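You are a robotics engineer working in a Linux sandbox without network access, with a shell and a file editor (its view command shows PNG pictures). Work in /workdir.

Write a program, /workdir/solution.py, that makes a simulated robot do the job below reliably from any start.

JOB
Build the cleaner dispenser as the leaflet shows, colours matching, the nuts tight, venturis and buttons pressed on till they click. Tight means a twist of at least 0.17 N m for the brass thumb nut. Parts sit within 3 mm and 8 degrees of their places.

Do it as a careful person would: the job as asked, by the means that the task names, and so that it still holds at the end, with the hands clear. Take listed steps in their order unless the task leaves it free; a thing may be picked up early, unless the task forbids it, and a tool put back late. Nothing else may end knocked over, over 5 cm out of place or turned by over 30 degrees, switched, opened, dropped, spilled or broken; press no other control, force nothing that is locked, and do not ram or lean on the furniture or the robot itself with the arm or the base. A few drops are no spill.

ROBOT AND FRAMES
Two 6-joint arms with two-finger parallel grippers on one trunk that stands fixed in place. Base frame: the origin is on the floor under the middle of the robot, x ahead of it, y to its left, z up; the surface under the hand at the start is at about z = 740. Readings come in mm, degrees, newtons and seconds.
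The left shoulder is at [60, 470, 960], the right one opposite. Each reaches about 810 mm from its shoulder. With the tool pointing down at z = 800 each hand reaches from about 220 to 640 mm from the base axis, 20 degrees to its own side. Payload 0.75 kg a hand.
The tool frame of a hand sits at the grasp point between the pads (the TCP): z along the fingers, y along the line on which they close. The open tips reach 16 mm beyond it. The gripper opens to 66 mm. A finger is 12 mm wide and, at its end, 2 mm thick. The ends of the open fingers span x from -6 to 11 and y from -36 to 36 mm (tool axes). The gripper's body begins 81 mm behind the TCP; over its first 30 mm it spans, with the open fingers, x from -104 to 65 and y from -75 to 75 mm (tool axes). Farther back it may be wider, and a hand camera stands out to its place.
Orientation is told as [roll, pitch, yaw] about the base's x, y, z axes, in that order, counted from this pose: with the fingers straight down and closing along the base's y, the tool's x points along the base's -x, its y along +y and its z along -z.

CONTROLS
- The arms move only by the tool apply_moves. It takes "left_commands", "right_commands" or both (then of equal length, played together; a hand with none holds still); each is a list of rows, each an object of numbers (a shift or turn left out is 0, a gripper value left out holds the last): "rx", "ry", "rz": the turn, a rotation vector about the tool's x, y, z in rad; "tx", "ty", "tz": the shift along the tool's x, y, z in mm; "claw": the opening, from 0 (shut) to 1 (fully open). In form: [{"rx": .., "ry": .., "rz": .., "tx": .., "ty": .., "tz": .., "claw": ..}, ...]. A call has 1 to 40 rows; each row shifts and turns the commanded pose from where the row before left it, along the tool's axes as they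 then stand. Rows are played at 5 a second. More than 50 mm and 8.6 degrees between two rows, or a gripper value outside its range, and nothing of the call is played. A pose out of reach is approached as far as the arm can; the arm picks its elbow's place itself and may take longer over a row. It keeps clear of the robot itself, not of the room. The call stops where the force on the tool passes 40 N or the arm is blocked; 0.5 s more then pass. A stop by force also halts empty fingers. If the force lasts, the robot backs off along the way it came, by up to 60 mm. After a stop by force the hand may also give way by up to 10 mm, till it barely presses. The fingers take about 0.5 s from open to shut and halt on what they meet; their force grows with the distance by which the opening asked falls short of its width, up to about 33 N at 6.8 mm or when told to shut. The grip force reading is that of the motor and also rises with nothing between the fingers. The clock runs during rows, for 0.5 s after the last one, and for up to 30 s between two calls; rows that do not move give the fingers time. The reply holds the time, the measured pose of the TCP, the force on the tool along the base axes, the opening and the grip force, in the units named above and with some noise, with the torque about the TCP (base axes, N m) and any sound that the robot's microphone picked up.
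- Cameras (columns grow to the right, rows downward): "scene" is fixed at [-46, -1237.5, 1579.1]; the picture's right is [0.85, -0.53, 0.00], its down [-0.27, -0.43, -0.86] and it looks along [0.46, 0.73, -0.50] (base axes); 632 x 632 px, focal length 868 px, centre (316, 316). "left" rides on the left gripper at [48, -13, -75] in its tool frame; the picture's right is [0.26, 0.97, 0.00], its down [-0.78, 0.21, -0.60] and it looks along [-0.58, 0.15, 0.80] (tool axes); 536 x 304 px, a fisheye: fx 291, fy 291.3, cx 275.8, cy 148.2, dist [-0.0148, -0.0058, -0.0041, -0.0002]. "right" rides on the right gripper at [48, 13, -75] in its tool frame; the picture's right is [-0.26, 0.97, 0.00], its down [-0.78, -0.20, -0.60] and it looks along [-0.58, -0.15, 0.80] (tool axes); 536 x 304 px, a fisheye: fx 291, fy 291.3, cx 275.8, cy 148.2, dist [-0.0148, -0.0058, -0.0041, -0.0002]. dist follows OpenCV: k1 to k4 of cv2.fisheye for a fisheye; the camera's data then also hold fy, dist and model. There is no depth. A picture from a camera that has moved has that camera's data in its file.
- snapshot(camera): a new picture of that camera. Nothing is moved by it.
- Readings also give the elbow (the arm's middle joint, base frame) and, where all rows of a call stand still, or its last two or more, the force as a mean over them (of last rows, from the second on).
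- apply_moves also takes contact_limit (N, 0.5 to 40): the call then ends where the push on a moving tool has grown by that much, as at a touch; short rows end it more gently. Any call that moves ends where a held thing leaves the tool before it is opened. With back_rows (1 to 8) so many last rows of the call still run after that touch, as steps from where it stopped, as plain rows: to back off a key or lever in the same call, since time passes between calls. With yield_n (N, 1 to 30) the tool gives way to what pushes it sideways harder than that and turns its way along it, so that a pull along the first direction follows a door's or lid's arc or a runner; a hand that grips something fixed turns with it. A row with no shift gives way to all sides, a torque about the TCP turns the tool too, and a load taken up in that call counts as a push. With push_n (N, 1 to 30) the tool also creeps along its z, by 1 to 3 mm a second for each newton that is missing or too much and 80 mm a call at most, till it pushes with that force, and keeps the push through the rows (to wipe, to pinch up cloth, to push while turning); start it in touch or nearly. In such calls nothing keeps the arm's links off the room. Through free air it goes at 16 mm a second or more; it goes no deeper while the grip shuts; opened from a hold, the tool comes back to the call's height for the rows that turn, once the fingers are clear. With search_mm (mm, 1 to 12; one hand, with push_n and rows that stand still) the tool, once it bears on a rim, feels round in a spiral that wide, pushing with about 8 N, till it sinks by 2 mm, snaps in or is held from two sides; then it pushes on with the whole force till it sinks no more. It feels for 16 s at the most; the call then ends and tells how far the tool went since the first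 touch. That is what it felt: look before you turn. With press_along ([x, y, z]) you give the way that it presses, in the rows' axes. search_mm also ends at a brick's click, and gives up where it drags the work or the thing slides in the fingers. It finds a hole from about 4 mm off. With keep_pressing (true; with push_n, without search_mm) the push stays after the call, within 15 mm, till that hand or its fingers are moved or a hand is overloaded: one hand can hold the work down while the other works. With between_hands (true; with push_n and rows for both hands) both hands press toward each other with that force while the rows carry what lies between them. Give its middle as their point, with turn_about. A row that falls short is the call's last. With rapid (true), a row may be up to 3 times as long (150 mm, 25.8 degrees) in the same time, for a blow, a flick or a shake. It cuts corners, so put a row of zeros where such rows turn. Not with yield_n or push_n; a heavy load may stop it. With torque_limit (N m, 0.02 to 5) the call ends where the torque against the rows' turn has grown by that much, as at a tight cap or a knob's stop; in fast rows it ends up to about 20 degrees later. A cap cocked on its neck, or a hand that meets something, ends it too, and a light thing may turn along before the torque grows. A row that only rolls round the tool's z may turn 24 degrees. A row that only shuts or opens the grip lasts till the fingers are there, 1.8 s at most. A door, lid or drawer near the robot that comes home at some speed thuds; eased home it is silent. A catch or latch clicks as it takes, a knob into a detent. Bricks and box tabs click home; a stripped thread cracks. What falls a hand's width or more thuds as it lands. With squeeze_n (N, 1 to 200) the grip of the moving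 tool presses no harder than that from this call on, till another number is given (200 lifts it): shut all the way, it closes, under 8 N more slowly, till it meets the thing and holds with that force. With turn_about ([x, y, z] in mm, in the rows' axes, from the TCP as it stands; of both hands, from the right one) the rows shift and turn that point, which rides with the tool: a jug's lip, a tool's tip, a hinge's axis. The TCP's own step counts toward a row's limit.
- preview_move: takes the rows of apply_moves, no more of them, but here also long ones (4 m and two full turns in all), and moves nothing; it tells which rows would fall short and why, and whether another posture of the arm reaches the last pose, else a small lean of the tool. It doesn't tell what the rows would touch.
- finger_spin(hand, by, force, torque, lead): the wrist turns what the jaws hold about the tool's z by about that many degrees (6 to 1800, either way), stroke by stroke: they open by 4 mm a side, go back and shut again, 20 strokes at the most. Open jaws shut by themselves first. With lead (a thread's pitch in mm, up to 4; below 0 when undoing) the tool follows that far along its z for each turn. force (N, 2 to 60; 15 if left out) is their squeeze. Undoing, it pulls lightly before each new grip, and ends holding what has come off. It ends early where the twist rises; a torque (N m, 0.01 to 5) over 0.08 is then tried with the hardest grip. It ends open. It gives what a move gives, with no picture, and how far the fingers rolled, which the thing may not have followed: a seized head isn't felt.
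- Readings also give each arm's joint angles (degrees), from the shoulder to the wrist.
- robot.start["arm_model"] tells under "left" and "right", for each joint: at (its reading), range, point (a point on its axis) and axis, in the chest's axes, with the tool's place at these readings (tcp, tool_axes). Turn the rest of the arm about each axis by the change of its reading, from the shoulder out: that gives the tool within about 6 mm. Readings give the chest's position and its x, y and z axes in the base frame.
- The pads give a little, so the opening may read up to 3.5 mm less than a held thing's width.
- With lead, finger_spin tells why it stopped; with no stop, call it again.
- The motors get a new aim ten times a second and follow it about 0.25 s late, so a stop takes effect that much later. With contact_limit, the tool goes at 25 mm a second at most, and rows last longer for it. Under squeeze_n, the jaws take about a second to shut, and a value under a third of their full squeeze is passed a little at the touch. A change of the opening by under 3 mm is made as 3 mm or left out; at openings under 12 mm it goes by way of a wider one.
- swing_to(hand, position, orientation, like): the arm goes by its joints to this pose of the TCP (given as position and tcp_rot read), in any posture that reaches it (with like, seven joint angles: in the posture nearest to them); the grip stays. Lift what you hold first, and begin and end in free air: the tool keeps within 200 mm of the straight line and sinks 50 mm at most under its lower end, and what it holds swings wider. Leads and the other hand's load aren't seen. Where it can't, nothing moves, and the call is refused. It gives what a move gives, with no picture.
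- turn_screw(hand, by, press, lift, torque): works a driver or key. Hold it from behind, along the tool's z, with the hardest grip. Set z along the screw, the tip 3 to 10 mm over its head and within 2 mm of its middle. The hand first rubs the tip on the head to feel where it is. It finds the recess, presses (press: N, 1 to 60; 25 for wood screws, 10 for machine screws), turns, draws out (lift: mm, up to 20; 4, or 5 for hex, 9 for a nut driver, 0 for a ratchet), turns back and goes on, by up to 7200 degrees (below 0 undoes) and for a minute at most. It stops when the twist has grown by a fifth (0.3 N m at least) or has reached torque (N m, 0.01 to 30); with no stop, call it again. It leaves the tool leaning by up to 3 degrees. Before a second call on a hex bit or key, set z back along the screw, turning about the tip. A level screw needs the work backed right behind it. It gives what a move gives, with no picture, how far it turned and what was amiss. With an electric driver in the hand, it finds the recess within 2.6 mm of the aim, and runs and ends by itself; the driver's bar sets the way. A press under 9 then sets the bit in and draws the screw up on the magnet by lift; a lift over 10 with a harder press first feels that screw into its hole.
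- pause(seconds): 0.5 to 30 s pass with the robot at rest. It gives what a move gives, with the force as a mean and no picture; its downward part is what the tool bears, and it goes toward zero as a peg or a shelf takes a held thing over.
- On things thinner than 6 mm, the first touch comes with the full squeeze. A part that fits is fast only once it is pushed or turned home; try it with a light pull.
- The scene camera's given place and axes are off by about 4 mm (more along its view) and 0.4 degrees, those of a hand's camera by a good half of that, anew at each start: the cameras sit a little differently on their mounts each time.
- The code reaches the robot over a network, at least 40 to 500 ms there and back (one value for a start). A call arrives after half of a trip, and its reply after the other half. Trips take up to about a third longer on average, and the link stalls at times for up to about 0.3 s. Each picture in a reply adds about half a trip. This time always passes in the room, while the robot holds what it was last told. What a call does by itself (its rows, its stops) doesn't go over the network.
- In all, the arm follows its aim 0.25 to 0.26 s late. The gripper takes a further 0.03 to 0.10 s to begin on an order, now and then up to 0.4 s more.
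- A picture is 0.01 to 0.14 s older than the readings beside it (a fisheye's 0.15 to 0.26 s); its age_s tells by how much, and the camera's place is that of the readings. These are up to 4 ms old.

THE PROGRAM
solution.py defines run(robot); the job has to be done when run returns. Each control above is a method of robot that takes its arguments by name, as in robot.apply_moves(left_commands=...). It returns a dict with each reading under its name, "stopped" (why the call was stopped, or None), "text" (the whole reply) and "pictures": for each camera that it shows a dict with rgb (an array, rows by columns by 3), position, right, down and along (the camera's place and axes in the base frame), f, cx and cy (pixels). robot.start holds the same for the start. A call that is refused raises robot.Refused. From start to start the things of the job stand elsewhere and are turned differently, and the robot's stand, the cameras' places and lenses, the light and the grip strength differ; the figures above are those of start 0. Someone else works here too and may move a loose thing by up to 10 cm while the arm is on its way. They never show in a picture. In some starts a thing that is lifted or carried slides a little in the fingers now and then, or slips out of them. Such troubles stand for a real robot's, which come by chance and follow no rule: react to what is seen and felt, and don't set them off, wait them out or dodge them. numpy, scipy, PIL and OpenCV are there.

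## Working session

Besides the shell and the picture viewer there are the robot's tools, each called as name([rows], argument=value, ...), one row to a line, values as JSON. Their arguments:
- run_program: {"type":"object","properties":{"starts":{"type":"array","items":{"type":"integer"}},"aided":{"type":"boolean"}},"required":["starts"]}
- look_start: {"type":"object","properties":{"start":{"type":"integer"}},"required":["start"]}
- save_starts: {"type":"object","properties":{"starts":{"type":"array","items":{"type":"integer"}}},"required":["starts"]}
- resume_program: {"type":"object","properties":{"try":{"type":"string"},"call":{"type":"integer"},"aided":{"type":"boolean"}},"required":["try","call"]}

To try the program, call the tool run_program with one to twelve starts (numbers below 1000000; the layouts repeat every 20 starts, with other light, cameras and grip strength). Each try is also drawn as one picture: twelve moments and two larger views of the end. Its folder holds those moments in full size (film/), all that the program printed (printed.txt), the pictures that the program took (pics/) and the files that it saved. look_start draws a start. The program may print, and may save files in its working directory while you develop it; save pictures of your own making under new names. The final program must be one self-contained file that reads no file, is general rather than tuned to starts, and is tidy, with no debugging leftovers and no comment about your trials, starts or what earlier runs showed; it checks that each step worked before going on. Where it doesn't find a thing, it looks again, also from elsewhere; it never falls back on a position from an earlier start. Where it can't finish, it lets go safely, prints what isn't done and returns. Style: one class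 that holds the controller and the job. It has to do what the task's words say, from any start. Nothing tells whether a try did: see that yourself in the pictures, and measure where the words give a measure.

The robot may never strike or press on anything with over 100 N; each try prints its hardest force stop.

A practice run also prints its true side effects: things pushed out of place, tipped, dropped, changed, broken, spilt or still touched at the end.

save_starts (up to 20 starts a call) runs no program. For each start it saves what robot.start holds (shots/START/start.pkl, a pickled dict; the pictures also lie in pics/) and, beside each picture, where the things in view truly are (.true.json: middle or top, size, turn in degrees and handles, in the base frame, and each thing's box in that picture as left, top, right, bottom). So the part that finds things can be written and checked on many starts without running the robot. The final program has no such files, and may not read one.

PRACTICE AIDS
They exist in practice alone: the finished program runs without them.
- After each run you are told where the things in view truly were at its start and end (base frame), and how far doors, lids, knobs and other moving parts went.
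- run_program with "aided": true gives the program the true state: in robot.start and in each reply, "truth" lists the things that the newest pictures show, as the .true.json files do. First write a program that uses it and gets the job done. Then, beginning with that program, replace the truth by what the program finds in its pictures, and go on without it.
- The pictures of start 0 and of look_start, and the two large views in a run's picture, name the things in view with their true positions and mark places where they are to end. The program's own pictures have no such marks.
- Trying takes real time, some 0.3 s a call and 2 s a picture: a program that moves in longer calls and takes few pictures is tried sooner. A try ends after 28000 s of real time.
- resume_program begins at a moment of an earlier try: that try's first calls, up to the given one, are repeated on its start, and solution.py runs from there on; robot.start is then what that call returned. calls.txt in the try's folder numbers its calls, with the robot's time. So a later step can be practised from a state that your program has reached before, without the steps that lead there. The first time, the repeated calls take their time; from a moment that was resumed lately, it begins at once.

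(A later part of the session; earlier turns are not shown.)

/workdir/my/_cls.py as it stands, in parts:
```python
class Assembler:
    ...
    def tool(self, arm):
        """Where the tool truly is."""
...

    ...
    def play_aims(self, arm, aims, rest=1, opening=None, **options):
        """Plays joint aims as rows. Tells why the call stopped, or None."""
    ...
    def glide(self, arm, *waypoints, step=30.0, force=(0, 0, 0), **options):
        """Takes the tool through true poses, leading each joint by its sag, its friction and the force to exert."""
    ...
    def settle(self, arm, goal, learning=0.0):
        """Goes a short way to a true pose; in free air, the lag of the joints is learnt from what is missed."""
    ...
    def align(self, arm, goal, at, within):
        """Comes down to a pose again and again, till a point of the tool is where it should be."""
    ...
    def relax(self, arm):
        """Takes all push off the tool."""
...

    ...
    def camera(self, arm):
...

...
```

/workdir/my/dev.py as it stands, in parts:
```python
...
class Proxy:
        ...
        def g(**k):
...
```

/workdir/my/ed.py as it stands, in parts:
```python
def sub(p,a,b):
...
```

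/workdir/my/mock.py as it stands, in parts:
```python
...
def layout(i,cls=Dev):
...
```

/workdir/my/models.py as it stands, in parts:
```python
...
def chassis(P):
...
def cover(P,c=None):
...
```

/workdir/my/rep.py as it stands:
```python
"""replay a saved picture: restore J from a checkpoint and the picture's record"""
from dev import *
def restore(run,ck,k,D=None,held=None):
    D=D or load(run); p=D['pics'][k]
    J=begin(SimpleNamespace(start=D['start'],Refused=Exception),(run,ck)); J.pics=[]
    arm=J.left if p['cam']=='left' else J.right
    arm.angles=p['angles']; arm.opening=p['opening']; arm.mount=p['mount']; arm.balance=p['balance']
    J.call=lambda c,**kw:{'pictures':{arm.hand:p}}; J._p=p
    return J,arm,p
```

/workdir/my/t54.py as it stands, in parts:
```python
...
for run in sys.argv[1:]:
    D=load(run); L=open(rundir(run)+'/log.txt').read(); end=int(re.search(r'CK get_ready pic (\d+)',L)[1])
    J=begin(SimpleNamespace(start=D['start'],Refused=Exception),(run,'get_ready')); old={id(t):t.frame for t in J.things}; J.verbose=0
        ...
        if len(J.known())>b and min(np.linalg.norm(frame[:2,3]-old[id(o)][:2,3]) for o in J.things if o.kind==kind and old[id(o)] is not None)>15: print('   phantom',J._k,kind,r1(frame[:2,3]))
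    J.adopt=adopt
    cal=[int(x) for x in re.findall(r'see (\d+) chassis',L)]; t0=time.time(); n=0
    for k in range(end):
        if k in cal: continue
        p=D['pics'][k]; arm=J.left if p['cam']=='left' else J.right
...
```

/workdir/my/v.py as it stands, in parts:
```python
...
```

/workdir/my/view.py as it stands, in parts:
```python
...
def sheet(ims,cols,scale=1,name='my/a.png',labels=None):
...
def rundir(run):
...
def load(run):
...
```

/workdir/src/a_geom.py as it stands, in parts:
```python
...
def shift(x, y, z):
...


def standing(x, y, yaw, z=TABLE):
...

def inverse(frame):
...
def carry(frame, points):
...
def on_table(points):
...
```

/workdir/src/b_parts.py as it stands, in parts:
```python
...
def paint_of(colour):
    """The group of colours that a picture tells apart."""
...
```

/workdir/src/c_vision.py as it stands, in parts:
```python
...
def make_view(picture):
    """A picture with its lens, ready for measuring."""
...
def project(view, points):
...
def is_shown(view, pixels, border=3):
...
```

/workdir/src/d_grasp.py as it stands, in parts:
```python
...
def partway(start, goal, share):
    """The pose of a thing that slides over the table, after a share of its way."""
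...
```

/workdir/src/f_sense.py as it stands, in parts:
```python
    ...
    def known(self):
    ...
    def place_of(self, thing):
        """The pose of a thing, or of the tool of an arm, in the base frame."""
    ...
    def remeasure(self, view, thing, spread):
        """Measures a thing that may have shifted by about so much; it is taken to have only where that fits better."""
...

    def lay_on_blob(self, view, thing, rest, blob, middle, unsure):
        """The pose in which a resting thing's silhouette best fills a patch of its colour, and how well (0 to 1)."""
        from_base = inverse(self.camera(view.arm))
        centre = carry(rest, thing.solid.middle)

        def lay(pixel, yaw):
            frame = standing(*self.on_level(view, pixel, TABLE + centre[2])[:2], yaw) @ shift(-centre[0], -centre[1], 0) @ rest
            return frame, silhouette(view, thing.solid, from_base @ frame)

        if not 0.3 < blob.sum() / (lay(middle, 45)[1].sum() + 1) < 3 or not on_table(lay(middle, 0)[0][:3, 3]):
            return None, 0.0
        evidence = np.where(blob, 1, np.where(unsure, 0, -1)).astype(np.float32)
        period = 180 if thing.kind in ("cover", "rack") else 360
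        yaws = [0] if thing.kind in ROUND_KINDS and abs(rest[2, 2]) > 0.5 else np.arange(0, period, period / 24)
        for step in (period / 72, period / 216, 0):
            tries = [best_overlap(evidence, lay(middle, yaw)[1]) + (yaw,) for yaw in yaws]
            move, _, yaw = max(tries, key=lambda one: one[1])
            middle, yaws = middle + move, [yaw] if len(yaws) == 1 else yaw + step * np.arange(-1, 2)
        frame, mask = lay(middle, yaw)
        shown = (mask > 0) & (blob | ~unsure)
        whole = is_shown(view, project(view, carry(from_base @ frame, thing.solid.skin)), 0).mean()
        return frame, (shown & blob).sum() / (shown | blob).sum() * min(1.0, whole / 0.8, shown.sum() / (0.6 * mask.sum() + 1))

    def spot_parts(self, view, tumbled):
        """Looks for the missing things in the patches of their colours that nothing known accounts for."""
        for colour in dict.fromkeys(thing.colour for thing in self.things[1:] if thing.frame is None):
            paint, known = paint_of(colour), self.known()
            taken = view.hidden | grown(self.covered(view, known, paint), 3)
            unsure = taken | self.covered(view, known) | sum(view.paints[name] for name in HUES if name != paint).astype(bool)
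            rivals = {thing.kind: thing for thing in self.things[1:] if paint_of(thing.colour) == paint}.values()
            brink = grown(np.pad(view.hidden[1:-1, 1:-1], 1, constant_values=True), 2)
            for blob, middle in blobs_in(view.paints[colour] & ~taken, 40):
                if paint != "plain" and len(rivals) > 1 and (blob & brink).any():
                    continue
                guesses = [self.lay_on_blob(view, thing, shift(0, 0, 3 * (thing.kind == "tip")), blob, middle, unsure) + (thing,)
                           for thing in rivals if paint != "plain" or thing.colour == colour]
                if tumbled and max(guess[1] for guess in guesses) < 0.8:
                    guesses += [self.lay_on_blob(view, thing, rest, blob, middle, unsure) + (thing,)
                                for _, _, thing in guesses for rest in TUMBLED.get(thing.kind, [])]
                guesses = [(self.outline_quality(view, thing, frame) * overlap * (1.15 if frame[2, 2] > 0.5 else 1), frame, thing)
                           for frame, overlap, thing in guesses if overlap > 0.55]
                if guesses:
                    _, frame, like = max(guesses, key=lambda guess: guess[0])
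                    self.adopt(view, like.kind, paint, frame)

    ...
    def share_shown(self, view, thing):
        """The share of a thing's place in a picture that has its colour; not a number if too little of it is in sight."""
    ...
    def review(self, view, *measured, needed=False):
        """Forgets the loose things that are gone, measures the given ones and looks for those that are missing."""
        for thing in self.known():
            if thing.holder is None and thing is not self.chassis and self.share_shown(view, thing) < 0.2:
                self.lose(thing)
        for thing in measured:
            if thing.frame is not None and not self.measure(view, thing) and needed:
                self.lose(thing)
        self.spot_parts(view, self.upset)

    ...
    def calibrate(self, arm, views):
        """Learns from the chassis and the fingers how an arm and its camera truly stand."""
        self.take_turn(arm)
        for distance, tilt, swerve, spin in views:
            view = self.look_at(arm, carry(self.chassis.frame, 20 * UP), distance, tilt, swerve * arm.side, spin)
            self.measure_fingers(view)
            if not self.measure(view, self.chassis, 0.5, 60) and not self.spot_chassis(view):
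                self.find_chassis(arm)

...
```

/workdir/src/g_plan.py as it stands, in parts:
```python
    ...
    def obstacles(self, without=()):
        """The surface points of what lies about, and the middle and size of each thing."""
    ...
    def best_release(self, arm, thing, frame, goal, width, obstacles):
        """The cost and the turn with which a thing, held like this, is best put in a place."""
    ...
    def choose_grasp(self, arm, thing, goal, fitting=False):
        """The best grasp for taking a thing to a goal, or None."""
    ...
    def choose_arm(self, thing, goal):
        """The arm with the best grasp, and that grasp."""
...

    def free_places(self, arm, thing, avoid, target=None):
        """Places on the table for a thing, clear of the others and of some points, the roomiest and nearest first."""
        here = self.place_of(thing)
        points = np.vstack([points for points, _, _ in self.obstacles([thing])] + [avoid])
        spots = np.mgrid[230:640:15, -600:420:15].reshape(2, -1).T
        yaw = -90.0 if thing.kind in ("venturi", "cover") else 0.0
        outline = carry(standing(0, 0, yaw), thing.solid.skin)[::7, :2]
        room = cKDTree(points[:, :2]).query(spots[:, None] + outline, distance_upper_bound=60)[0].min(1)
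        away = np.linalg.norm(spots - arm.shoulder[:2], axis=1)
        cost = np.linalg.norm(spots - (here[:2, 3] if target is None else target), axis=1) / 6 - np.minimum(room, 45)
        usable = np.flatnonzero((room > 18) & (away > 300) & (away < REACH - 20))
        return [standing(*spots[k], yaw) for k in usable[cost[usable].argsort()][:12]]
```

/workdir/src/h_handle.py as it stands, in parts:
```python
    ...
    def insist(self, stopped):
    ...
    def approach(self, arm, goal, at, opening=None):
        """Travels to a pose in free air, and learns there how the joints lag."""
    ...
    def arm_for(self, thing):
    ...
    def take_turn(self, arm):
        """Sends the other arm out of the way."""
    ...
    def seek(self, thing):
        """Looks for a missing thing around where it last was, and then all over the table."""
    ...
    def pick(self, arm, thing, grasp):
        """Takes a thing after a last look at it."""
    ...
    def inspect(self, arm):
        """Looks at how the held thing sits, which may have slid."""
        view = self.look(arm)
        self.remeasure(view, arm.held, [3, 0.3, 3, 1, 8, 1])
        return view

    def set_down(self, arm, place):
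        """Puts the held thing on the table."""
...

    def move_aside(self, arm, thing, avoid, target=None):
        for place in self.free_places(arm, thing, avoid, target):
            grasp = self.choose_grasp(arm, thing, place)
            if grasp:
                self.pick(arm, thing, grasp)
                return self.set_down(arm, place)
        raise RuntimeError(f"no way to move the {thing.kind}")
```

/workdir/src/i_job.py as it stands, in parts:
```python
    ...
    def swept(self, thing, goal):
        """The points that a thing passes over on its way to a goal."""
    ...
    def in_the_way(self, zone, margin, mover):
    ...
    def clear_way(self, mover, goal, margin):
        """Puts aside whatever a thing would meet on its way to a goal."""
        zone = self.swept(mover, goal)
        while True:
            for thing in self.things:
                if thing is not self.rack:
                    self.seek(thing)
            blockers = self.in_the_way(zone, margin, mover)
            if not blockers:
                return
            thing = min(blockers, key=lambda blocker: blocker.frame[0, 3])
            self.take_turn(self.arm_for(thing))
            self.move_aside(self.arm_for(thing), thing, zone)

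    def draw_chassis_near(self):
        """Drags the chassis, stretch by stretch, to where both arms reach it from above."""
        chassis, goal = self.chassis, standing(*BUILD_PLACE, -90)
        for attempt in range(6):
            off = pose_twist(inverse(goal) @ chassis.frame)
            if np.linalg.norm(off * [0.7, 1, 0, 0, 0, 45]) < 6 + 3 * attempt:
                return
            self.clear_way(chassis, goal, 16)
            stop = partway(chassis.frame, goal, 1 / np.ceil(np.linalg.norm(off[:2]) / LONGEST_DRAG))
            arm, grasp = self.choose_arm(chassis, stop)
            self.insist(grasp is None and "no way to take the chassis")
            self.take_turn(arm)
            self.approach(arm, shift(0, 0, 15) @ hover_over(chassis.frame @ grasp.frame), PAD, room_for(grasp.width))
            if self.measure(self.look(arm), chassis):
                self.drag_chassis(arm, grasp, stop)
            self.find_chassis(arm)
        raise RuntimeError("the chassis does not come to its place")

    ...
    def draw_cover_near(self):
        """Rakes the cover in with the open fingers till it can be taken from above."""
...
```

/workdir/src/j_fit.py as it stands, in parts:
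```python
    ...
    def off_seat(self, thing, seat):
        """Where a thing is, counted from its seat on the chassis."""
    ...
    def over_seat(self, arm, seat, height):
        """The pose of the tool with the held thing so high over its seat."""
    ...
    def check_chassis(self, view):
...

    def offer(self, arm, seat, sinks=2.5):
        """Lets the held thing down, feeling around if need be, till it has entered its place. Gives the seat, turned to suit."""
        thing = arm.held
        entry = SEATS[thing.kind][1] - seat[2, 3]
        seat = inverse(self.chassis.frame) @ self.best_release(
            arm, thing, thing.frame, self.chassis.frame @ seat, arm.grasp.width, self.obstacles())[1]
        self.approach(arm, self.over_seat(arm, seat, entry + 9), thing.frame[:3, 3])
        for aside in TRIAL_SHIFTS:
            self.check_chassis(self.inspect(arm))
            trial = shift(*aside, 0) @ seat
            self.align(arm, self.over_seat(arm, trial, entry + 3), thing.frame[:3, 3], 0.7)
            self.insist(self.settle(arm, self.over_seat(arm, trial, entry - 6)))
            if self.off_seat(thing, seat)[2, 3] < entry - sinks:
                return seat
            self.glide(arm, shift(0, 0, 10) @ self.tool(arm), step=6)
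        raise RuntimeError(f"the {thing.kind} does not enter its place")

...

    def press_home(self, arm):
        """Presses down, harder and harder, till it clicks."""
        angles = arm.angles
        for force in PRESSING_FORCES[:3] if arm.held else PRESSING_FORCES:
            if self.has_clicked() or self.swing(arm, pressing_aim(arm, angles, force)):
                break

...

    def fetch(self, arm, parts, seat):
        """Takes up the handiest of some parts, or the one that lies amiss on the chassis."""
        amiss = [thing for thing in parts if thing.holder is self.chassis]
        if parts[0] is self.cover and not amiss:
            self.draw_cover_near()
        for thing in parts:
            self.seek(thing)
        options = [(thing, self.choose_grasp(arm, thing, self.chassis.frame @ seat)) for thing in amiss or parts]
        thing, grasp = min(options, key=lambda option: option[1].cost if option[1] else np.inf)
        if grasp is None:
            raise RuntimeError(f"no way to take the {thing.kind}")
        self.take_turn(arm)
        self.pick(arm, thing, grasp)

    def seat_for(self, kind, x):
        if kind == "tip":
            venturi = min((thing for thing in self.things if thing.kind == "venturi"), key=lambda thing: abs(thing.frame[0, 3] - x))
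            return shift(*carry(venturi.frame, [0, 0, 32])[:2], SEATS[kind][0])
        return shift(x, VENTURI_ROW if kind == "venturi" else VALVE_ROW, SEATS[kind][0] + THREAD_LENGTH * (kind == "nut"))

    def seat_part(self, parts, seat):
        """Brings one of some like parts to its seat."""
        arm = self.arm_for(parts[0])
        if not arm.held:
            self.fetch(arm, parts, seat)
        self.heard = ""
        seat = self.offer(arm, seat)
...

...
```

```bash
cd /workdir/my; python3 - <<'E'
s=open('t54.py').read().replace("    J.adopt=adopt","""    J.adopt=adopt
    def lose(t,J=J):
        C=inverse(J.camera(J.pics[-1]['cam']=='left' and J.left or J.right)); print('   lose',J._k,t.kind,t.colour,r1(t.frame[:2,3]),r1(project(make_view(J._p),carry(C@t.frame,t.solid.middle)))); Dev.lose(J,t)
    J.lose=lose""").replace("open(rundir(run)+'/log.txt')","open((glob.glob(rundir(run)+'/log.txt')+[rundir(run)+'/printed.txt'])[0])")
open('t54.py','w').write(s)
E
python3 t54.py 43.0 43.4 43.15 43.19 42.2 42.3 42.5 42.7 42.8
```

```text
   phantom 8 tip [680.5, 235.2]
   lose 20 tip purple [680.4, 234.0] [323.1, 262.1]
43.0 15 pics 6 s [('tip', 'purple', None)]
   phantom 8 tip [698.2, 335.5]
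   lose 18 tip purple [698.5, 335.0] [335.0, 270.1]
43.4 11 pics 4 s [('cover', 'black', [705.2, -402.6]), ('tip', 'purple', None)]
   lose 8 piston red [523.7, 188.6] [93.2, -9.6]
43.15 7 pics 3 s [('piston', 'red', None)]
   phantom 7 tip [675.1, 271.6]
   phantom 7 spring [516.0, 273.2]
   lose 19 tip purple [675.5, 271.1] [331.3, 263.7]
43.19 9 pics 3 s [('tip', 'purple', None), ('spring', 'wire', [521.2, 275.5])]
42.2 0 pics 0 s [('rack', 'black', None), ('cover', 'black', None), ('venturi', 'white', None), ('venturi', 'white', None), ('venturi', 'white', None), ('piston', 'red', None), ('piston', 'blue', None), ('piston', 'green', None), ('tip', 'yellow', None), ('tip', 'purple', None), ('tip', 'orange', None), ('nut', 'brass', None), ('nut', 'brass', None), ('spring', 'wire', None), ('spring', 'wire', None), ('spring', 'wire', None), ('button', 'red', None), ('button', 'blue', None), ('button', 'green', None)]
42.3 0 pics 0 s [('rack', 'black', None), ('cover', 'black', None), ('venturi', 'white', None), ('venturi', 'white', None), ('venturi', 'white', None), ('piston', 'red', None), ('piston', 'blue', None), ('piston', 'green', None), ('tip', 'yellow', None), ('tip', 'purple', None), ('tip', 'orange', None), ('nut', 'brass', None), ('nut', 'brass', None), ('spring', 'wire', None), ('spring', 'wire', None), ('spring', 'wire', None), ('button', 'red', None), ('button', 'blue', None), ('button', 'green', None)]
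42.5 0 pics 0 s [('rack', 'black', None), ('cover', 'black', None), ('venturi', 'white', None), ('venturi', 'white', None), ('venturi', 'white', None), ('piston', 'red', None), ('piston', 'blue', None), ('piston', 'green', None), ('tip', 'yellow', None), ('tip', 'purple', None), ('tip', 'orange', None), ('nut', 'brass', None), ('nut', 'brass', None), ('spring', 'wire', None), ('spring', 'wire', None), ('spring', 'wire', None), ('button', 'red', None), ('button', 'blue', None), ('button', 'green', None)]
42.7 0 pics 0 s [('rack', 'black', None), ('cover', 'black', None), ('venturi', 'white', None), ('venturi', 'white', None), ('venturi', 'white', None), ('piston', 'red', None), ('piston', 'blue', None), ('piston', 'green', None), ('tip', 'yellow', None), ('tip', 'purple', None), ('tip', 'orange', None), ('nut', 'brass', None), ('nut', 'brass', None), ('spring', 'wire', None), ('spring', 'wire', None), ('spring', 'wire', None), ('button', 'red', None), ('button', 'blue', None), ('button', 'green', None)]
42.8 0 pics 0 s [('rack', 'black', None), ('cover', 'black', None), ('venturi', 'white', None), ('venturi', 'white', None), ('venturi', 'white', None), ('piston', 'red', None), ('piston', 'blue', None), ('piston', 'green', None), ('tip', 'yellow', None), ('tip', 'purple', None), ('tip', 'orange', None), ('nut', 'brass', None), ('nut', 'brass', None), ('spring', 'wire', None), ('spring', 'wire', None), ('spring', 'wire', None), ('button', 'red', None), ('button', 'blue', None), ('button', 'green', None)]
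```

```bash
cd /workdir/my; python3 - <<'E'
from view import *
ims=[];lab=[]
for run,k in (('43.0',20),('43.15',8),('43.19',7),('43.4',17)):
    D=load(run)['pics']; ims.append(D[k]['rgb']); lab.append(f"{run} {k} {D[k]['cam']}")
sheet(ims,2,1.4,labels=lab)
E
grep -n "cover" ../runs/043_start4/log.txt | head -8
```

```text
9:[20 47s]   see 6 cover black (0.73, 37, 1.0) d(tool) [4.8, 1.0, 0.8]
219:[337 660s]   see 57 cover black (0.76, 212, 0.2) d(tool) [6.3, -1.0, -1.5]
241:[373 720s]   see 64 cover black (0.88, 132, 0.3) d(tool) [-0.5, -0.0, 0.1]
243:[380 734s]   see 65 cover black (0.77, 203, 3.5) d(tool) [5.4, 0.0, -0.3]
244:[380 734s] pick right cover black [629.8, -382.0, 740.0, 98.1, 0.0] tilt 0 w 52 cost 6.5
246:[384 743s]   see 66 cover black (0.83, 199, 0.9) d(tool) [-0.3, -0.2, -0.5]
251:[392 759s]   see 67 cover black (0.8, 244, 0.3) d(tool) [-0.2, 0.0, 0.2]
260:[408 780s] TRIAL cover 0 52 (0, 0) own [] end [-1.4, -0.0, 1.1, -0.0, 0.3, -0.1] t 12
```

View /workdir/my/a.png

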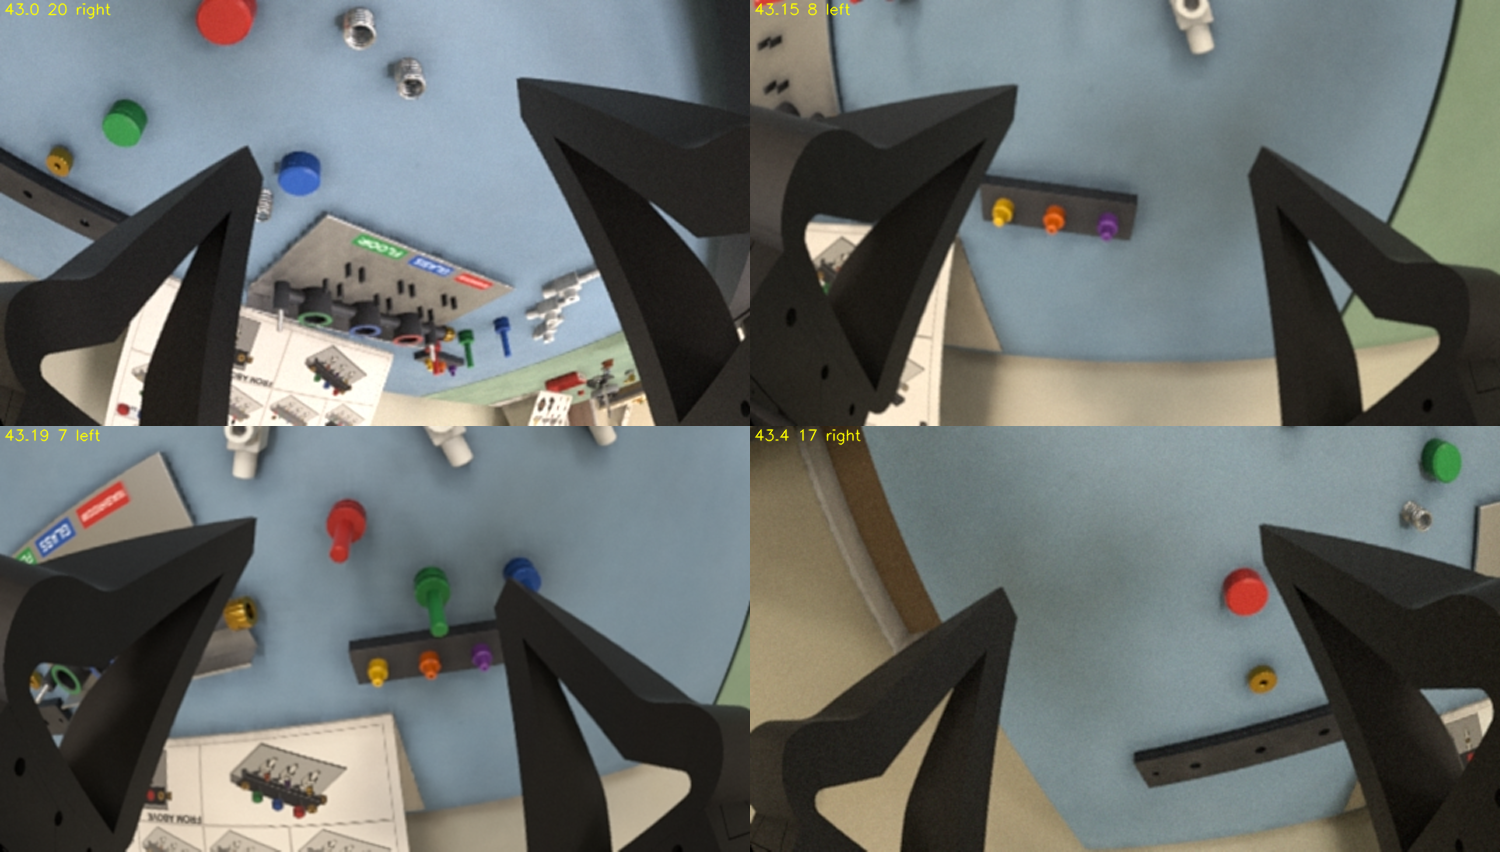

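```bash
cd /workdir/my; python3 - <<'E'
from ed import sub
sub('src/f_sense.py','''                if paint != "plain" and len(rivals) > 1 and (blob & brink).any():
                    continue
                guesses = [self.lay_on_blob(view, thing, shift(0, 0, 3 * (thing.kind == "tip")), blob, middle, unsure) + (thing,)
                           for thing in rivals if paint != "plain" or thing.colour == colour]
                if tumbled and max(guess[1] for guess in guesses) < 0.8:''',
'''                guesses = [self.lay_on_blob(view, thing, shift(0, 0, 3 * (thing.kind == "tip")), blob, middle, unsure) + (thing,)
                           for thing in rivals if thing.kind not in ROUND_KINDS or not (blob & brink).any()]
                if tumbled and all(overlap < 0.8 for _, overlap, _ in guesses):''')
sub('src/f_sense.py','''            rivals = {thing.kind: thing for thing in self.things[1:] if paint_of(thing.colour) == paint}.values()''',
'''            rivals = {thing.kind: thing for thing in self.things[1:]
                      if thing.colour == colour or paint_of(thing.colour) == paint != "plain"}.values()''')
sub('src/f_sense.py','''        if not 0.3 < blob.sum() / (lay(middle, 45)[1].sum() + 1) < 3 or not on_table(lay(middle, 0)[0][:3, 3]):
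            return None, 0.0
''','''        frame, mask = lay(middle, 45)
        if not (0.3 < blob.sum() / (mask.sum() + 1) < 3 and on_table(frame[:3, 3]) and self.is_near(view, frame)):
            return None, 0.0
''')
sub('src/f_sense.py','''        whole = is_shown(view, project(view, carry(from_base @ frame, thing.solid.skin)), 0).mean()
        return frame, (shown & blob).sum() / (shown | blob).sum() * min(1.0, whole / 0.8, shown.sum() / (0.6 * mask.sum() + 1))''',
'''        whole = min(1.0, self.share_in_sight(view, thing, frame) / 0.8, shown.sum() / (0.6 * mask.sum() + 1))
        return frame, whole * (shown & blob).sum() / (shown | blob).sum()''')
sub('src/f_sense.py','''    def lay_on_blob(self''','''    def is_near(self, view, frame):
        return np.linalg.norm((frame - self.camera(view.arm))[:3, 3]) < 430

    def share_in_sight(self, view, thing, frame):
        return is_shown(view, project(view, carry(inverse(self.camera(view.arm)) @ frame, thing.solid.skin)), 0).mean()

    def lay_on_blob(self''')
sub('src/f_sense.py','''            if thing.holder is None and thing is not self.chassis and self.share_shown(view, thing) < 0.2:
                self.lose(thing)
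''','''            if thing.holder is None and thing is not self.chassis and self.is_near(view, thing.frame):
                if self.share_in_sight(view, thing, thing.frame) > 0.7 and self.share_shown(view, thing) < 0.2:
                    self.lose(thing)
''')
s=open('/workdir/src/j_fit.py').read(); a=s.index('    def offer('); b=s.index('    def press_home')
s=s[:a]+'''    def height_over(self, arm, seat):
        return self.off_seat(arm.held, seat)[2, 3]

    def feel_in(self, arm):
        """Lets the held thing, which bears on a rim, feel around for its opening."""
        self.play_aims(arm, [], rest=3, push_n=8, search_mm=4, press_along=(-self.tool(arm)[2, :3]).tolist())
        self.relax(arm)

    def offer(self, arm, seat):
        """Lets the held thing down till it has entered its place. Gives the seat, turned to suit."""
        thing = arm.held
        entry = SEATS[thing.kind][1] - seat[2, 3]
        seat = inverse(self.chassis.frame) @ self.best_release(
            arm, thing, thing.frame, self.chassis.frame @ seat, arm.grasp.width, self.obstacles())[1]
        self.approach(arm, self.over_seat(arm, seat, entry + 9), thing.frame[:3, 3])
        for attempt, (x, y) in enumerate(TRIAL_SHIFTS):
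            self.check_chassis(self.inspect(arm))
            trial = shift(x, y - 1.1 * (thing.kind == "venturi"), 0) @ seat
            self.align(arm, self.over_seat(arm, trial, entry + 3), thing.frame[:3, 3], 0.7)
            self.insist(self.settle(arm, self.over_seat(arm, trial, entry - 6)))
            if self.height_over(arm, seat) > entry - 2.5 and (attempt or thing.kind == "venturi"):
                self.feel_in(arm)
            if self.height_over(arm, seat) < entry - 2.5:
                return seat
            self.glide(arm, shift(0, 0, 10) @ self.tool(arm), step=6)
        raise RuntimeError(f"the {thing.kind} does not enter its place")

    def lower(self, arm, seat):
        """Lets the held thing down to its seat in short steps, feeling its way where it catches."""
        catches = 0
        while catches < 4:
            goal = max(self.height_over(arm, seat) - 9, -1.5)
            self.insist(self.settle(arm, self.over_seat(arm, seat, goal)))
            height = self.height_over(arm, seat)
            if goal == -1.5 and height < (6 if arm.held.kind in PRESS_POINTS else 2.3):
                return
            if height > goal + 3.5:
                catches += 1
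                self.feel_in(arm)
        raise RuntimeError(f"the {arm.held.kind} does not go down")

'''+s[b:]
a=s.index('    def fetch('); b=s.index('    def seat_for')
s=s[:a]+'''    def fetch(self, arm, parts, seat):
        """Takes up the handiest of some parts, or the one that lies amiss on the chassis; if none is handy, one is set nearer first."""
        if parts[0] is self.cover and self.cover.holder is None:
            self.draw_cover_near()
        for _ in range(3):
            for thing in parts:
                self.seek(thing)
            near = [thing for thing in parts if thing.holder is self.chassis] or parts
            options = [(thing, self.choose_grasp(arm, thing, self.chassis.frame @ seat, fitting=True)) for thing in near]
            thing, grasp = min(options, key=lambda option: (option[1].cost if option[1] else np.inf, self.place_of(option[0])[0, 3]))
            if grasp:
                self.take_turn(arm)
                return self.pick(arm, thing, grasp)
            self.move_aside(thing, target=arm.parked[:2, 3] * [1.2, 0.65])
        raise RuntimeError(f"no way to take the {thing.kind}")

'''+s[b:]
s=s.replace('''        if not arm.held:
            self.fetch(arm, parts, seat)
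''','''        if arm.held and arm.held.kind != "tip":
            self.lay_down(arm)
        if not arm.held:
            self.fetch(arm, parts, seat)
''')
open('/workdir/src/j_fit.py','w').write(s)
sub('src/h_handle.py','''        self.remeasure(view, arm.held, [3, 0.3, 3, 1, 8, 1])
        return view
''','''        seen = self.remeasure(view, arm.held, [3, 0.3, 3, 1, 8, 1 if arm.grasp.flat else 6])
        return view, seen or self.remeasure(view, arm.held, [6, 0.5, 6, 3, 20, 10])
''')
sub('src/j_fit.py','''            self.check_chassis(self.inspect(arm))
''','''            view, seen = self.inspect(arm)
            self.insist(not seen and f"the {thing.kind} is not to be seen in the fingers")
            self.check_chassis(view)
''')
sub('src/h_handle.py','''    def move_aside(self, arm, thing, avoid, target=None):
        for place in self.free_places(arm, thing, avoid, target):
            grasp = self.choose_grasp(arm, thing, place)
            if grasp:
                self.pick(arm, thing, grasp)
                return self.set_down(arm, place)
        raise RuntimeError(f"no way to move the {thing.kind}")''','''    def lay_down(self, arm):
        """Frees a hand of what it holds."""
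        self.take_turn(arm)
        self.set_down(arm, self.free_places(arm, arm.held)[0])

    def move_aside(self, thing, avoid=(), target=None):
        """Sets a thing upright on a free place, clear of some points and near to a target."""
        usual = self.arm_for(thing)
        for arm in (usual, self.arms[usual is self.left]):
            for place in self.free_places(arm, thing, avoid, target):
                grasp = self.choose_grasp(arm, thing, place)
                if grasp:
                    self.take_turn(arm)
                    self.pick(arm, thing, grasp)
                    return self.set_down(arm, place)
        self.lose(thing)
        raise RuntimeError(f"no way to move the {thing.kind}")''')
sub('src/g_plan.py','''def free_places(self, arm, thing, avoid, target=None):''','''def free_places(self, arm, thing, avoid=(), target=None):''')
sub('src/g_plan.py','''for points, _, _ in self.obstacles([thing])] + [avoid])''','''for points, _, _ in self.obstacles([thing])] + [np.reshape(avoid, (-1, 3))])''')
sub('src/i_job.py','''            thing = min(blockers, key=lambda blocker: blocker.frame[0, 3])
            self.take_turn(self.arm_for(thing))
            self.move_aside(self.arm_for(thing), thing, zone)''','''            self.move_aside(min(blockers, key=lambda blocker: blocker.frame[0, 3]), zone)''')
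sub('src/l_build.py','''            self.take_turn(arm)
            self.set_down(arm, self.free_places(arm, arm.held, np.empty((0, 3)))[0])
''','''            self.lay_down(arm)
''')
sub('src/i_job.py','''        """Drags the chassis, stretch by stretch, to where both arms reach it from above."""
''','''        """Drags the chassis, stretch by stretch, to where both arms reach it from above."""
''')
sub('src/i_job.py','''        zone = self.swept(mover, goal)
''','''        zone = self.swept(mover, goal)
        for arm in self.arms:
            if arm.held:
                self.lay_down(arm)
''')
E
python3 t54.py 43.0 43.1 43.4 43.8 43.11 43.12 43.13 43.15 43.17 43.18 43.19; cat > t55.py <<'E'
from mock import *
goal=standing(*BUILD_PLACE,-90)
for i in range(20):
  out=[]
  for off in (-4,0):
    J=layout(i)
    for a in J.arms: a.offsets[1]=np.radians(off)
    stop=partway(J.chassis.frame,goal,.5); arm,g=J.choose_arm(J.chassis,stop); o=[arm.hand[0]+str(g and g.tilt)]
    for t in J.in_the_way(J.swept(J.chassis,goal),16,J.chassis): t.frame=None
    J.chassis.frame=goal
    for kind,colour,x in STEPS:
        parts=[t for t in J.known() if (t.kind,t.colour)==(kind,colour) and not t.fitted]
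        if not parts or kind=='cover': continue
        seat=shift(x,VENTURI_ROW,29) if kind=='tip' else J.seat_for(kind,x); arm=J.arm_for(parts[0])
        opts=[(t,J.choose_grasp(arm,t,goal@seat,True)) for t in parts]; t,g=min(opts,key=lambda o:(o[1].cost if o[1] else np.inf,o[0].frame[0,3]))
        s=str(g and g.tilt)
        if not g:
            for pl in J.free_places(arm,t,(),arm.parked[:2,3]*[1.2,.65]):
                g0=J.choose_grasp(arm,t,pl)
                if g0: t.frame=pl; g=J.choose_grasp(arm,t,goal@seat,True); s=f'({g0.tilt}>{g and g.tilt})'; break
        o.append(kind[0]+s); t.holder=J.chassis; t.frame=seat; t.fitted=True
    out.append(' '.join(o))
  print(i,*out,sep=' | ',flush=True)
E
python3 t55.py
```

```text
   phantom 8 tip [680.2, 235.1]
43.0 15 pics 5 s [('tip', 'purple', [680.0, 234.2])]
43.1 9 pics 3 s [('tip', 'yellow', None), ('spring', 'wire', None)]
   phantom 8 tip [698.2, 335.6]
   phantom 15 cover [700.7, -372.0]
43.4 11 pics 3 s [('cover', 'black', [700.3, -372.1]), ('tip', 'purple', [698.5, 335.2])]
43.8 9 pics 3 s [('tip', 'yellow', None)]
   phantom 7 rack [670.1, 290.3]
43.11 12 pics 4 s [('rack', 'black', [669.9, 289.8])]
43.12 7 pics 3 s []
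43.13 7 pics 3 s []
43.15 7 pics 2 s [('spring', 'wire', None)]
   phantom 16 cover [720.7, -369.9]
43.17 6 pics 2 s [('cover', 'black', [716.9, -370.9])]
43.18 8 pics 3 s []
   phantom 7 tip [675.1, 271.7]
43.19 9 pics 3 s [('tip', 'purple', [675.5, 271.4])]
0 | r24 v0 t36 t24 t28 p32 p4 p16 s4 s0 s0 b4 b0 | r24 v0 t32 t24 t28 p28 p4 p12 s4 s0 s0 b4 b0
1 | l40 v0 v0 t24 t20 t20 p0 p0 p12 s4 s0 b4 | l36 v0 v0 t20 t16 t20 p0 p0 p12 s4 s0 b4
2 | r36 v0 v0 t36 t24 t28 p16 p0 p12 s4 s0 s0 b4 b4 | r32 v0 v0 t32 t20 t24 p16 p0 p12 s4 s0 s0 b4 b4
3 | r40 v0 v0 t16 t12 t16 p20 p0 p12 s4 s0 b4 b0 | r36 v0 v0 t16 t12 t12 p20 p0 p12 s4 s0 b4 b0
4 | r28 v0 v0 t32 t20 t24 p0 p0 p12 s4 s0 s0 b4 b0 | r28 v0 v0 t28 t16 t24 p0 p0 p12 s4 s0 s0 b4 b0
5 | r40 v0 v0 v4 t24 t20 t20 p0 p0 p12 s4 s0 b4 | r36 v0 v0 v4 t20 t20 t20 p0 p0 p12 s4 s0 b4
6 | r28 v0 v0 t24 t20 t20 p0 p0 p28 s4 s0 s0 b4 b0 | r28 v0 v0 t24 t16 t20 p0 p0 p28 s4 s0 s0 b4 b0
7 | r20 v0 t40 t20 t28 p12 p0 p36 s4 s0 s0 b4 b0 | r20 v0 t36 t20 t28 p12 p0 p32 s4 s0 s0 b4 b0
8 | r36 v0 v0 t24 t32 t28 p0 p0 p12 s4 s0 b4 b0 | r32 v0 v0 t24 t28 t24 p0 p0 p12 s4 s0 b4 b0
9 | r28 v0 t24 t16 t20 p4 p0 p12 s4 s0 s0 b4 b0 | r24 v0 t24 t16 t20 p4 p0 p12 s4 s0 s0 b4 b0
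10 | r28 v0 v0 v4 t16 t12 t16 p40 p0 p32 s4 b4 b0 | r28 v0 v0 v4 t16 t12 t12 p36 p0 p32 s4 b4 b0
11 | r32 v0 v0 v4 t20 t16 t16 p4 p0 p12 s4 s0 s0 b4 b0 | r32 v0 v0 v4 t16 t16 t16 p4 p0 p12 s4 s0 s0 b4 b0
12 | r24 v0 v0 v4 t16 t8 t12 p0 p0 p40 s4 s0 s0 b4 b0 | r20 v0 v0 v4 t16 t8 t12 p0 p0 p36 s4 s0 s0 b4 b0
13 | r32 v0 v0 t32 t16 t20 p0 p0 p12 s4 s0 s4 b4 b0 | r28 v0 v0 t28 t12 t20 p0 p0 p12 s4 s0 s4 b4 b0
14 | r36 v0 v0 v4 t12 t16 t12 p16 p0 p28 s4 s0 s0 b4 b0 | r32 v0 v0 v4 t12 t12 t12 p16 p0 p28 s4 s0 s0 b4 b0
15 | r32 v0 v0 t28 t24 t24 p0 p0 p12 s4 s0 s0 b4 b0 | r32 v0 v0 t24 t24 t24 p0 p0 p12 s4 s0 s0 b4 b0
16 | r20 v0 v0 v4 t40 t20 t28 p0 p0 p12 s4 s0 s0 b4 b0 | r20 v0 v0 v4 t28 t20 t24 p0 p0 p12 s4 s0 s0 b4 b0
17 | r12 v0 v0 v4 t20 t12 t16 p0 p0 p40 s4 s0 s0 b4 b0 | r12 v0 v0 v4 t20 t8 t16 p0 p0 p36 s4 s0 s0 b4 b0
18 | r24 v0 v0 v4 t20 t24 t20 p0 p4 p12 s4 s0 s0 b4 b0 | r24 v0 v0 v4 t20 t20 t20 p0 p4 p12 s4 s0 s0 b4 b0
19 | r32 v0 v0 t24 t16 t20 p0 p0 p12 s4 s0 b4 b0 | r28 v0 v0 t20 t16 t16 p0 p0 p12 s4 s0 b4 b0
```

```bash
cd /workdir; ls; ls src my runs | head -150; wc -l src/*.py; cat my/whole.py; cat my/dev.py
```

```text
my
pics
runs
shots
solution.py
src
start0
my:
__pycache__
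_cls.py
a.png
b.png
ba.py
bench.py
build.py
cam.py
cases.pkl
ch.pkl
ch1.0.pkl
ch1.6.pkl
ch2.2.pkl
dev.py
ed.py
lg.sh
lib.py
masks.pkl
mock.py
models.py
rep.py
scene_0.png
scene_12.png
scene_18.png
scene_6.png
sheet.py
st.py
t1.py
t10.py
t11.py
t12.py
t13.py
t14.py
t15.py
t16.py
t17.py
t18.py
t19.py
t2.py
t20.py
t21.py
t22.py
t23.py
t3.py
t30.py
t31.py
t32.py
t33.py
t4.py
t40.py
t41.py
t42.py
t4b.py
t5.py
t50.py
t51.py
t52.py
t53.py
t54.py
t55.py
t6.py
t7.py
t8.py
t9.py
truth.py
v.py
view.py
whole.py

runs:
002_start1
003_start2
004_start2
005_start2
006_start2
007_start2
008_start3
009_start4
010_start4
011_start4
012_start4
013_start4
014_start4
015_start4
016_start4
017_start4
018_start4
019_start4
020_start4
021_start4
022_start4
023_start4
024_start4
025_start4
026_start4
027_start4
028_start4
029_start4
030_start4
031_start4
032_start4
033_start4
034_start4
035_start4
036_start4
037_start4
038_start4
039_start4
040_start4
041_start0
041_start1
042_start2
042_start3
042_start5
042_start6
042_start7
042_start8
043_start0
043_start1
043_start11
043_start12
043_start13
043_start15
043_start17
043_start18
043_start19
043_start4
043_start8
043_start9

src:
a_geom.py
b_parts.py
c_vision.py
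d_arm.py
d_grasp.py
e_core.py
f_sense.py
g_plan.py
h_handle.py
i_job.py
j_fit.py
k_nut.py
l_build.py
   98 src/a_geom.py
  143 src/b_parts.py
  362 src/c_vision.py
  153 src/d_arm.py
   85 src/d_grasp.py
  132 src/e_core.py
  292 src/f_sense.py
   67 src/g_plan.py
  151 src/h_handle.py
  101 src/i_job.py
  162 src/j_fit.py
   49 src/k_nut.py
   25 src/l_build.py
 1820 total
import sys; sys.path.insert(0,'/workdir/my')
from dev import *
def run(robot):
    J=begin(robot); J.verbose=2
    guarded(J,J.build)
"""dev harness: logging, checkpoints, truth comparison"""
from v import *
import traceback,copy
class Proxy:
    def __init__(s,robot,n=0): s._r=robot; s.n=n; s.start=robot.start; s.Refused=robot.Refused; s.truth={}; s.t=0
    def __getattr__(s,name):
        f=getattr(s._r,name)
        def g(**k):
            s.n+=1; r=f(**k); s.t=r.get('time',s.t)
            if name!='snapshot': s.last=r
            if r.get('truth'): s.truth=r['truth']
            return r
        return g
def r1(x): return np.round(np.asarray(x,float),1).tolist()
def ps(F): return r1(np.r_[F[:3,3],heading(F[:3,0]),angle_between(F[:3,2],UP)])
class Dev(Assembler):
    pics=None; verbose=1
    def log(s,*a): print(f'[{s.robot.n} {s.robot.t:.0f}s]',*a,flush=True)
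    def call(s,control,**k):
        r=super().call(control,**k)
        odd=[l for l in r['text'].split('\n') if any(w in l.lower() for w in('snap ','click','sound','thud','crack','stopped','left the','reach','heard','sank','roll','twist'))]
        if odd or r['stopped']: s.log(control,'|',r['stopped'],'|',' / '.join(odd)[:400])
        if control=='snapshot': s._p=r['pictures'][k['camera']]
        return r
    def look(s,arm):
        v=super().look(arm); v.rec=dict(s._p,cam=arm.hand,tag=str(s.robot.n),C=s.camera(arm),mount=arm.mount,opening=arm.opening,balance=v.balance,angles=arm.angles,fits=[],things=[(t.kind,t.colour,s.place_of(t)) for t in s.known()]); v.rec['png']=cv2.imencode('.png',np.asarray(v.rec.pop('rgb')))[1]; s.pics.append(v.rec); return v
    def measure(s,view,thing,*a):
        b=s.place_of(thing); bt=s.tool(view.arm); r=super().measure(view,thing,*a)
        if r: view.rec['fits'].append((r.edges.pixel,r.trust)); view.rec['C']=s.camera(view.arm)
        if s.verbose>1 and not(s._surveying and getattr(s,'_adopting',0)==0): 
            c=lambda T,F:carry(inverse(T)@F,thing.solid.middle)
            s.log('  see',len(s.pics)-1,thing.kind,thing.colour,None if r is None else (round(r.quality,2),round(r.support),round(r.surprise,1)),'d(tool)',r1(c(s.tool(view.arm),s.place_of(thing))-c(bt,b)))
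        return r
    _surveying=False
    def survey(s,*a):
        s._surveying=True
        try: super().survey(*a)
        finally: s._surveying=False; s.log('  surveyed to pic',len(s.pics),'missing',[t.kind+' '+t.colour for t in s.things if t.frame is None])
    def adopt(s,*a):
        s._adopting=1
        try: super().adopt(*a)
        finally: s._adopting=0
    def pick(s,arm,thing,grasp):
        s.log('pick',arm.hand,thing.kind,thing.colour,ps(s.place_of(thing)),'tilt',grasp.tilt,'w',grasp.width,'cost',round(grasp.cost,1)); super().pick(arm,thing,grasp); s.log('  held',arm.opening,'pt',r1(carry(thing.frame,grasp.point)))
    def drag_chassis(s,arm,g,goal):
        s.log('drag',arm.hand,g.tilt,g.point[0],ps(s.chassis.frame)); super().drag_chassis(arm,g,goal); s.log('  dragged',ps(s.chassis.frame))
    def find_chassis(s,arm): super().find_chassis(arm); s.log('  found',ps(s.chassis.frame))
    def set_down(s,arm,place): s.log('set_down',ps(place)); t=arm.held; super().set_down(arm,place); s.log('  lies',t.frame is not None and ps(t.frame))
    _seat=None
    def rel(s,t):
        o=s.off_seat(t,s._seat); q=s._seat[:3,:3]
        return r1(np.r_[q@o[:3,3],np.degrees(q@pose_twist(o)[3:])])
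    def over_seat(s,arm,seat,h):
        if s._seat is None or abs(s._seat[2,3]-seat[2,3])>.1 or np.linalg.norm((s._seat-seat)[:2,3])>6 or np.abs(s._seat-seat)[:3,:3].max()>.01: s._seat=seat
        return super().over_seat(arm,seat,h)
    def settle(s,arm,goal,learning=0.0):
        a0=arm.angles; want=s.angles_for(arm,goal,a0); r=super().settle(arm,goal,learning); d=lambda x:np.degrees(x).round(2)
        if s.verbose>2: print('      trav',d(want-a0),'miss',d(arm.angles-want),'lag',d(arm.lag))
        if s.verbose>1: s.log('    settle miss',r1(-s.miss(arm,goal,PAD)),*(('rel',s.rel(arm.held)) if arm.held and s._seat is not None else ()))
        return r
    def swing(s,arm,aim,**k):
        r=super().swing(arm,aim,**k)
        if s._twisting: s._tz+=(arm.torque[2],)
        if s._pressing: s.log('    press',r1(s.tool(arm)[:3,3]-s._p0),s.robot.last[arm.hand+'_contact_force'])
        return r
    _pressing=False
    def press_home(s,arm):
        s._pressing=True; s._p0=s.tool(arm)[:3,3]
        try: return super().press_home(arm)
        finally: s._pressing=False
    def leave_seated(s,arm,seat):
        t=arm.held; s._seat=seat; s.log('  leaving',s.rel(t))
        try: super().leave_seated(arm,seat)
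        finally: s.log('  left',t.kind,t.colour,t.frame is not None and s.rel(t)); s._seat=None
    def play_aims(s,arm,aims,**k):
        r=super().play_aims(arm,aims,**k)
        if 'torque_limit' in k: s.log('    turned to',r1(np.degrees(arm.angles[5])),'lim',k['torque_limit'],'Tz',arm.torque[2],'open',arm.opening,'in tool',r1(carry(inverse(s.tool(arm))@s.place_of(s._nut),9*UP)),s.robot.last[arm.hand+'_contact_force'])
        return r
    _twisting=False; _tz=()
    def grip_nut(s,arm,nut,deg):
        s._nut=nut; super().grip_nut(arm,nut,deg); s._tz=(); s.log('    nut',r1(nut.frame[:3,3]),'chassis',ps(s.chassis.frame),'in tool',r1(carry(inverse(s.tool(arm))@s.place_of(nut),9*UP)))
    def persist(s,step,*a):
        name=step.__name__+''.join('_'+str(getattr(x,'hand',x)) for x in a if not isinstance(x,list))
        s.log('STEP',name); r=super().persist(step,*a); s.save(name); return r
    def recover(s):
        s.log('RECOVER',[(a.hand,a.opening,a.held and a.held.kind) for a in s.arms],'pic',len(s.pics)); super().recover()
    def save(s,name):
        st={k:v for k,v in vars(s).items() if k not in('robot','pics','_p','_nut')}
        pickle.dump((s.robot.n,st),open(f'ck_{name}.pkl','wb')); s.log('CK',name,'pic',len(s.pics))
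    def truth(s,*kinds):
        for t in s.robot.truth if isinstance(s.robot.truth,list) else []:
            if any(k in t['name'] for k in kinds): print('     T',t['name'],t['centre'],t.get('foot_top_z'),t.get('yaw'),t.get('tilt'))
def begin(robot,ck=None,cls=Dev):
    if ck is None: J=cls(Proxy(robot))
    else:
        n,st=pickle.load(open(rundir(ck[0])+f'/ck_{ck[1]}.pkl','rb')); J=cls.__new__(cls); J.__dict__.update(st); J.robot=Proxy(robot,n)
        for t in J.things: t.solid=make_solid(pieces_of('seated piston' if t.kind=='piston' and (t.fitted or getattr(t,'seated',0)) else t.kind,t.colour)); t.__dict__.setdefault('last',None); t.__dict__.setdefault('seated',t.fitted)
    J.pics=[]; return J
def guarded(J,f):
    t0=time.time(); out=sys.stdout; sys.stdout=open('log.txt','w')
    try: f()
    except Exception: traceback.print_exc(file=sys.stdout)
    J.log('real',round(time.time()-t0),'cpu',round(time.process_time()),'MB',__import__('resource').getrusage(0).ru_maxrss//1024)
    sys.stdout.close(); sys.stdout=out; L=open('log.txt').read().split('\n'); print(sum(l.startswith('setback') for l in L),'setbacks;',*[l[:90] for l in L if l.startswith(('Stopped','The disp','Traceback'))])
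    pickle.dump(dict(pics=J.pics,start=J.robot.start),open('dev.pkl','wb'))
```

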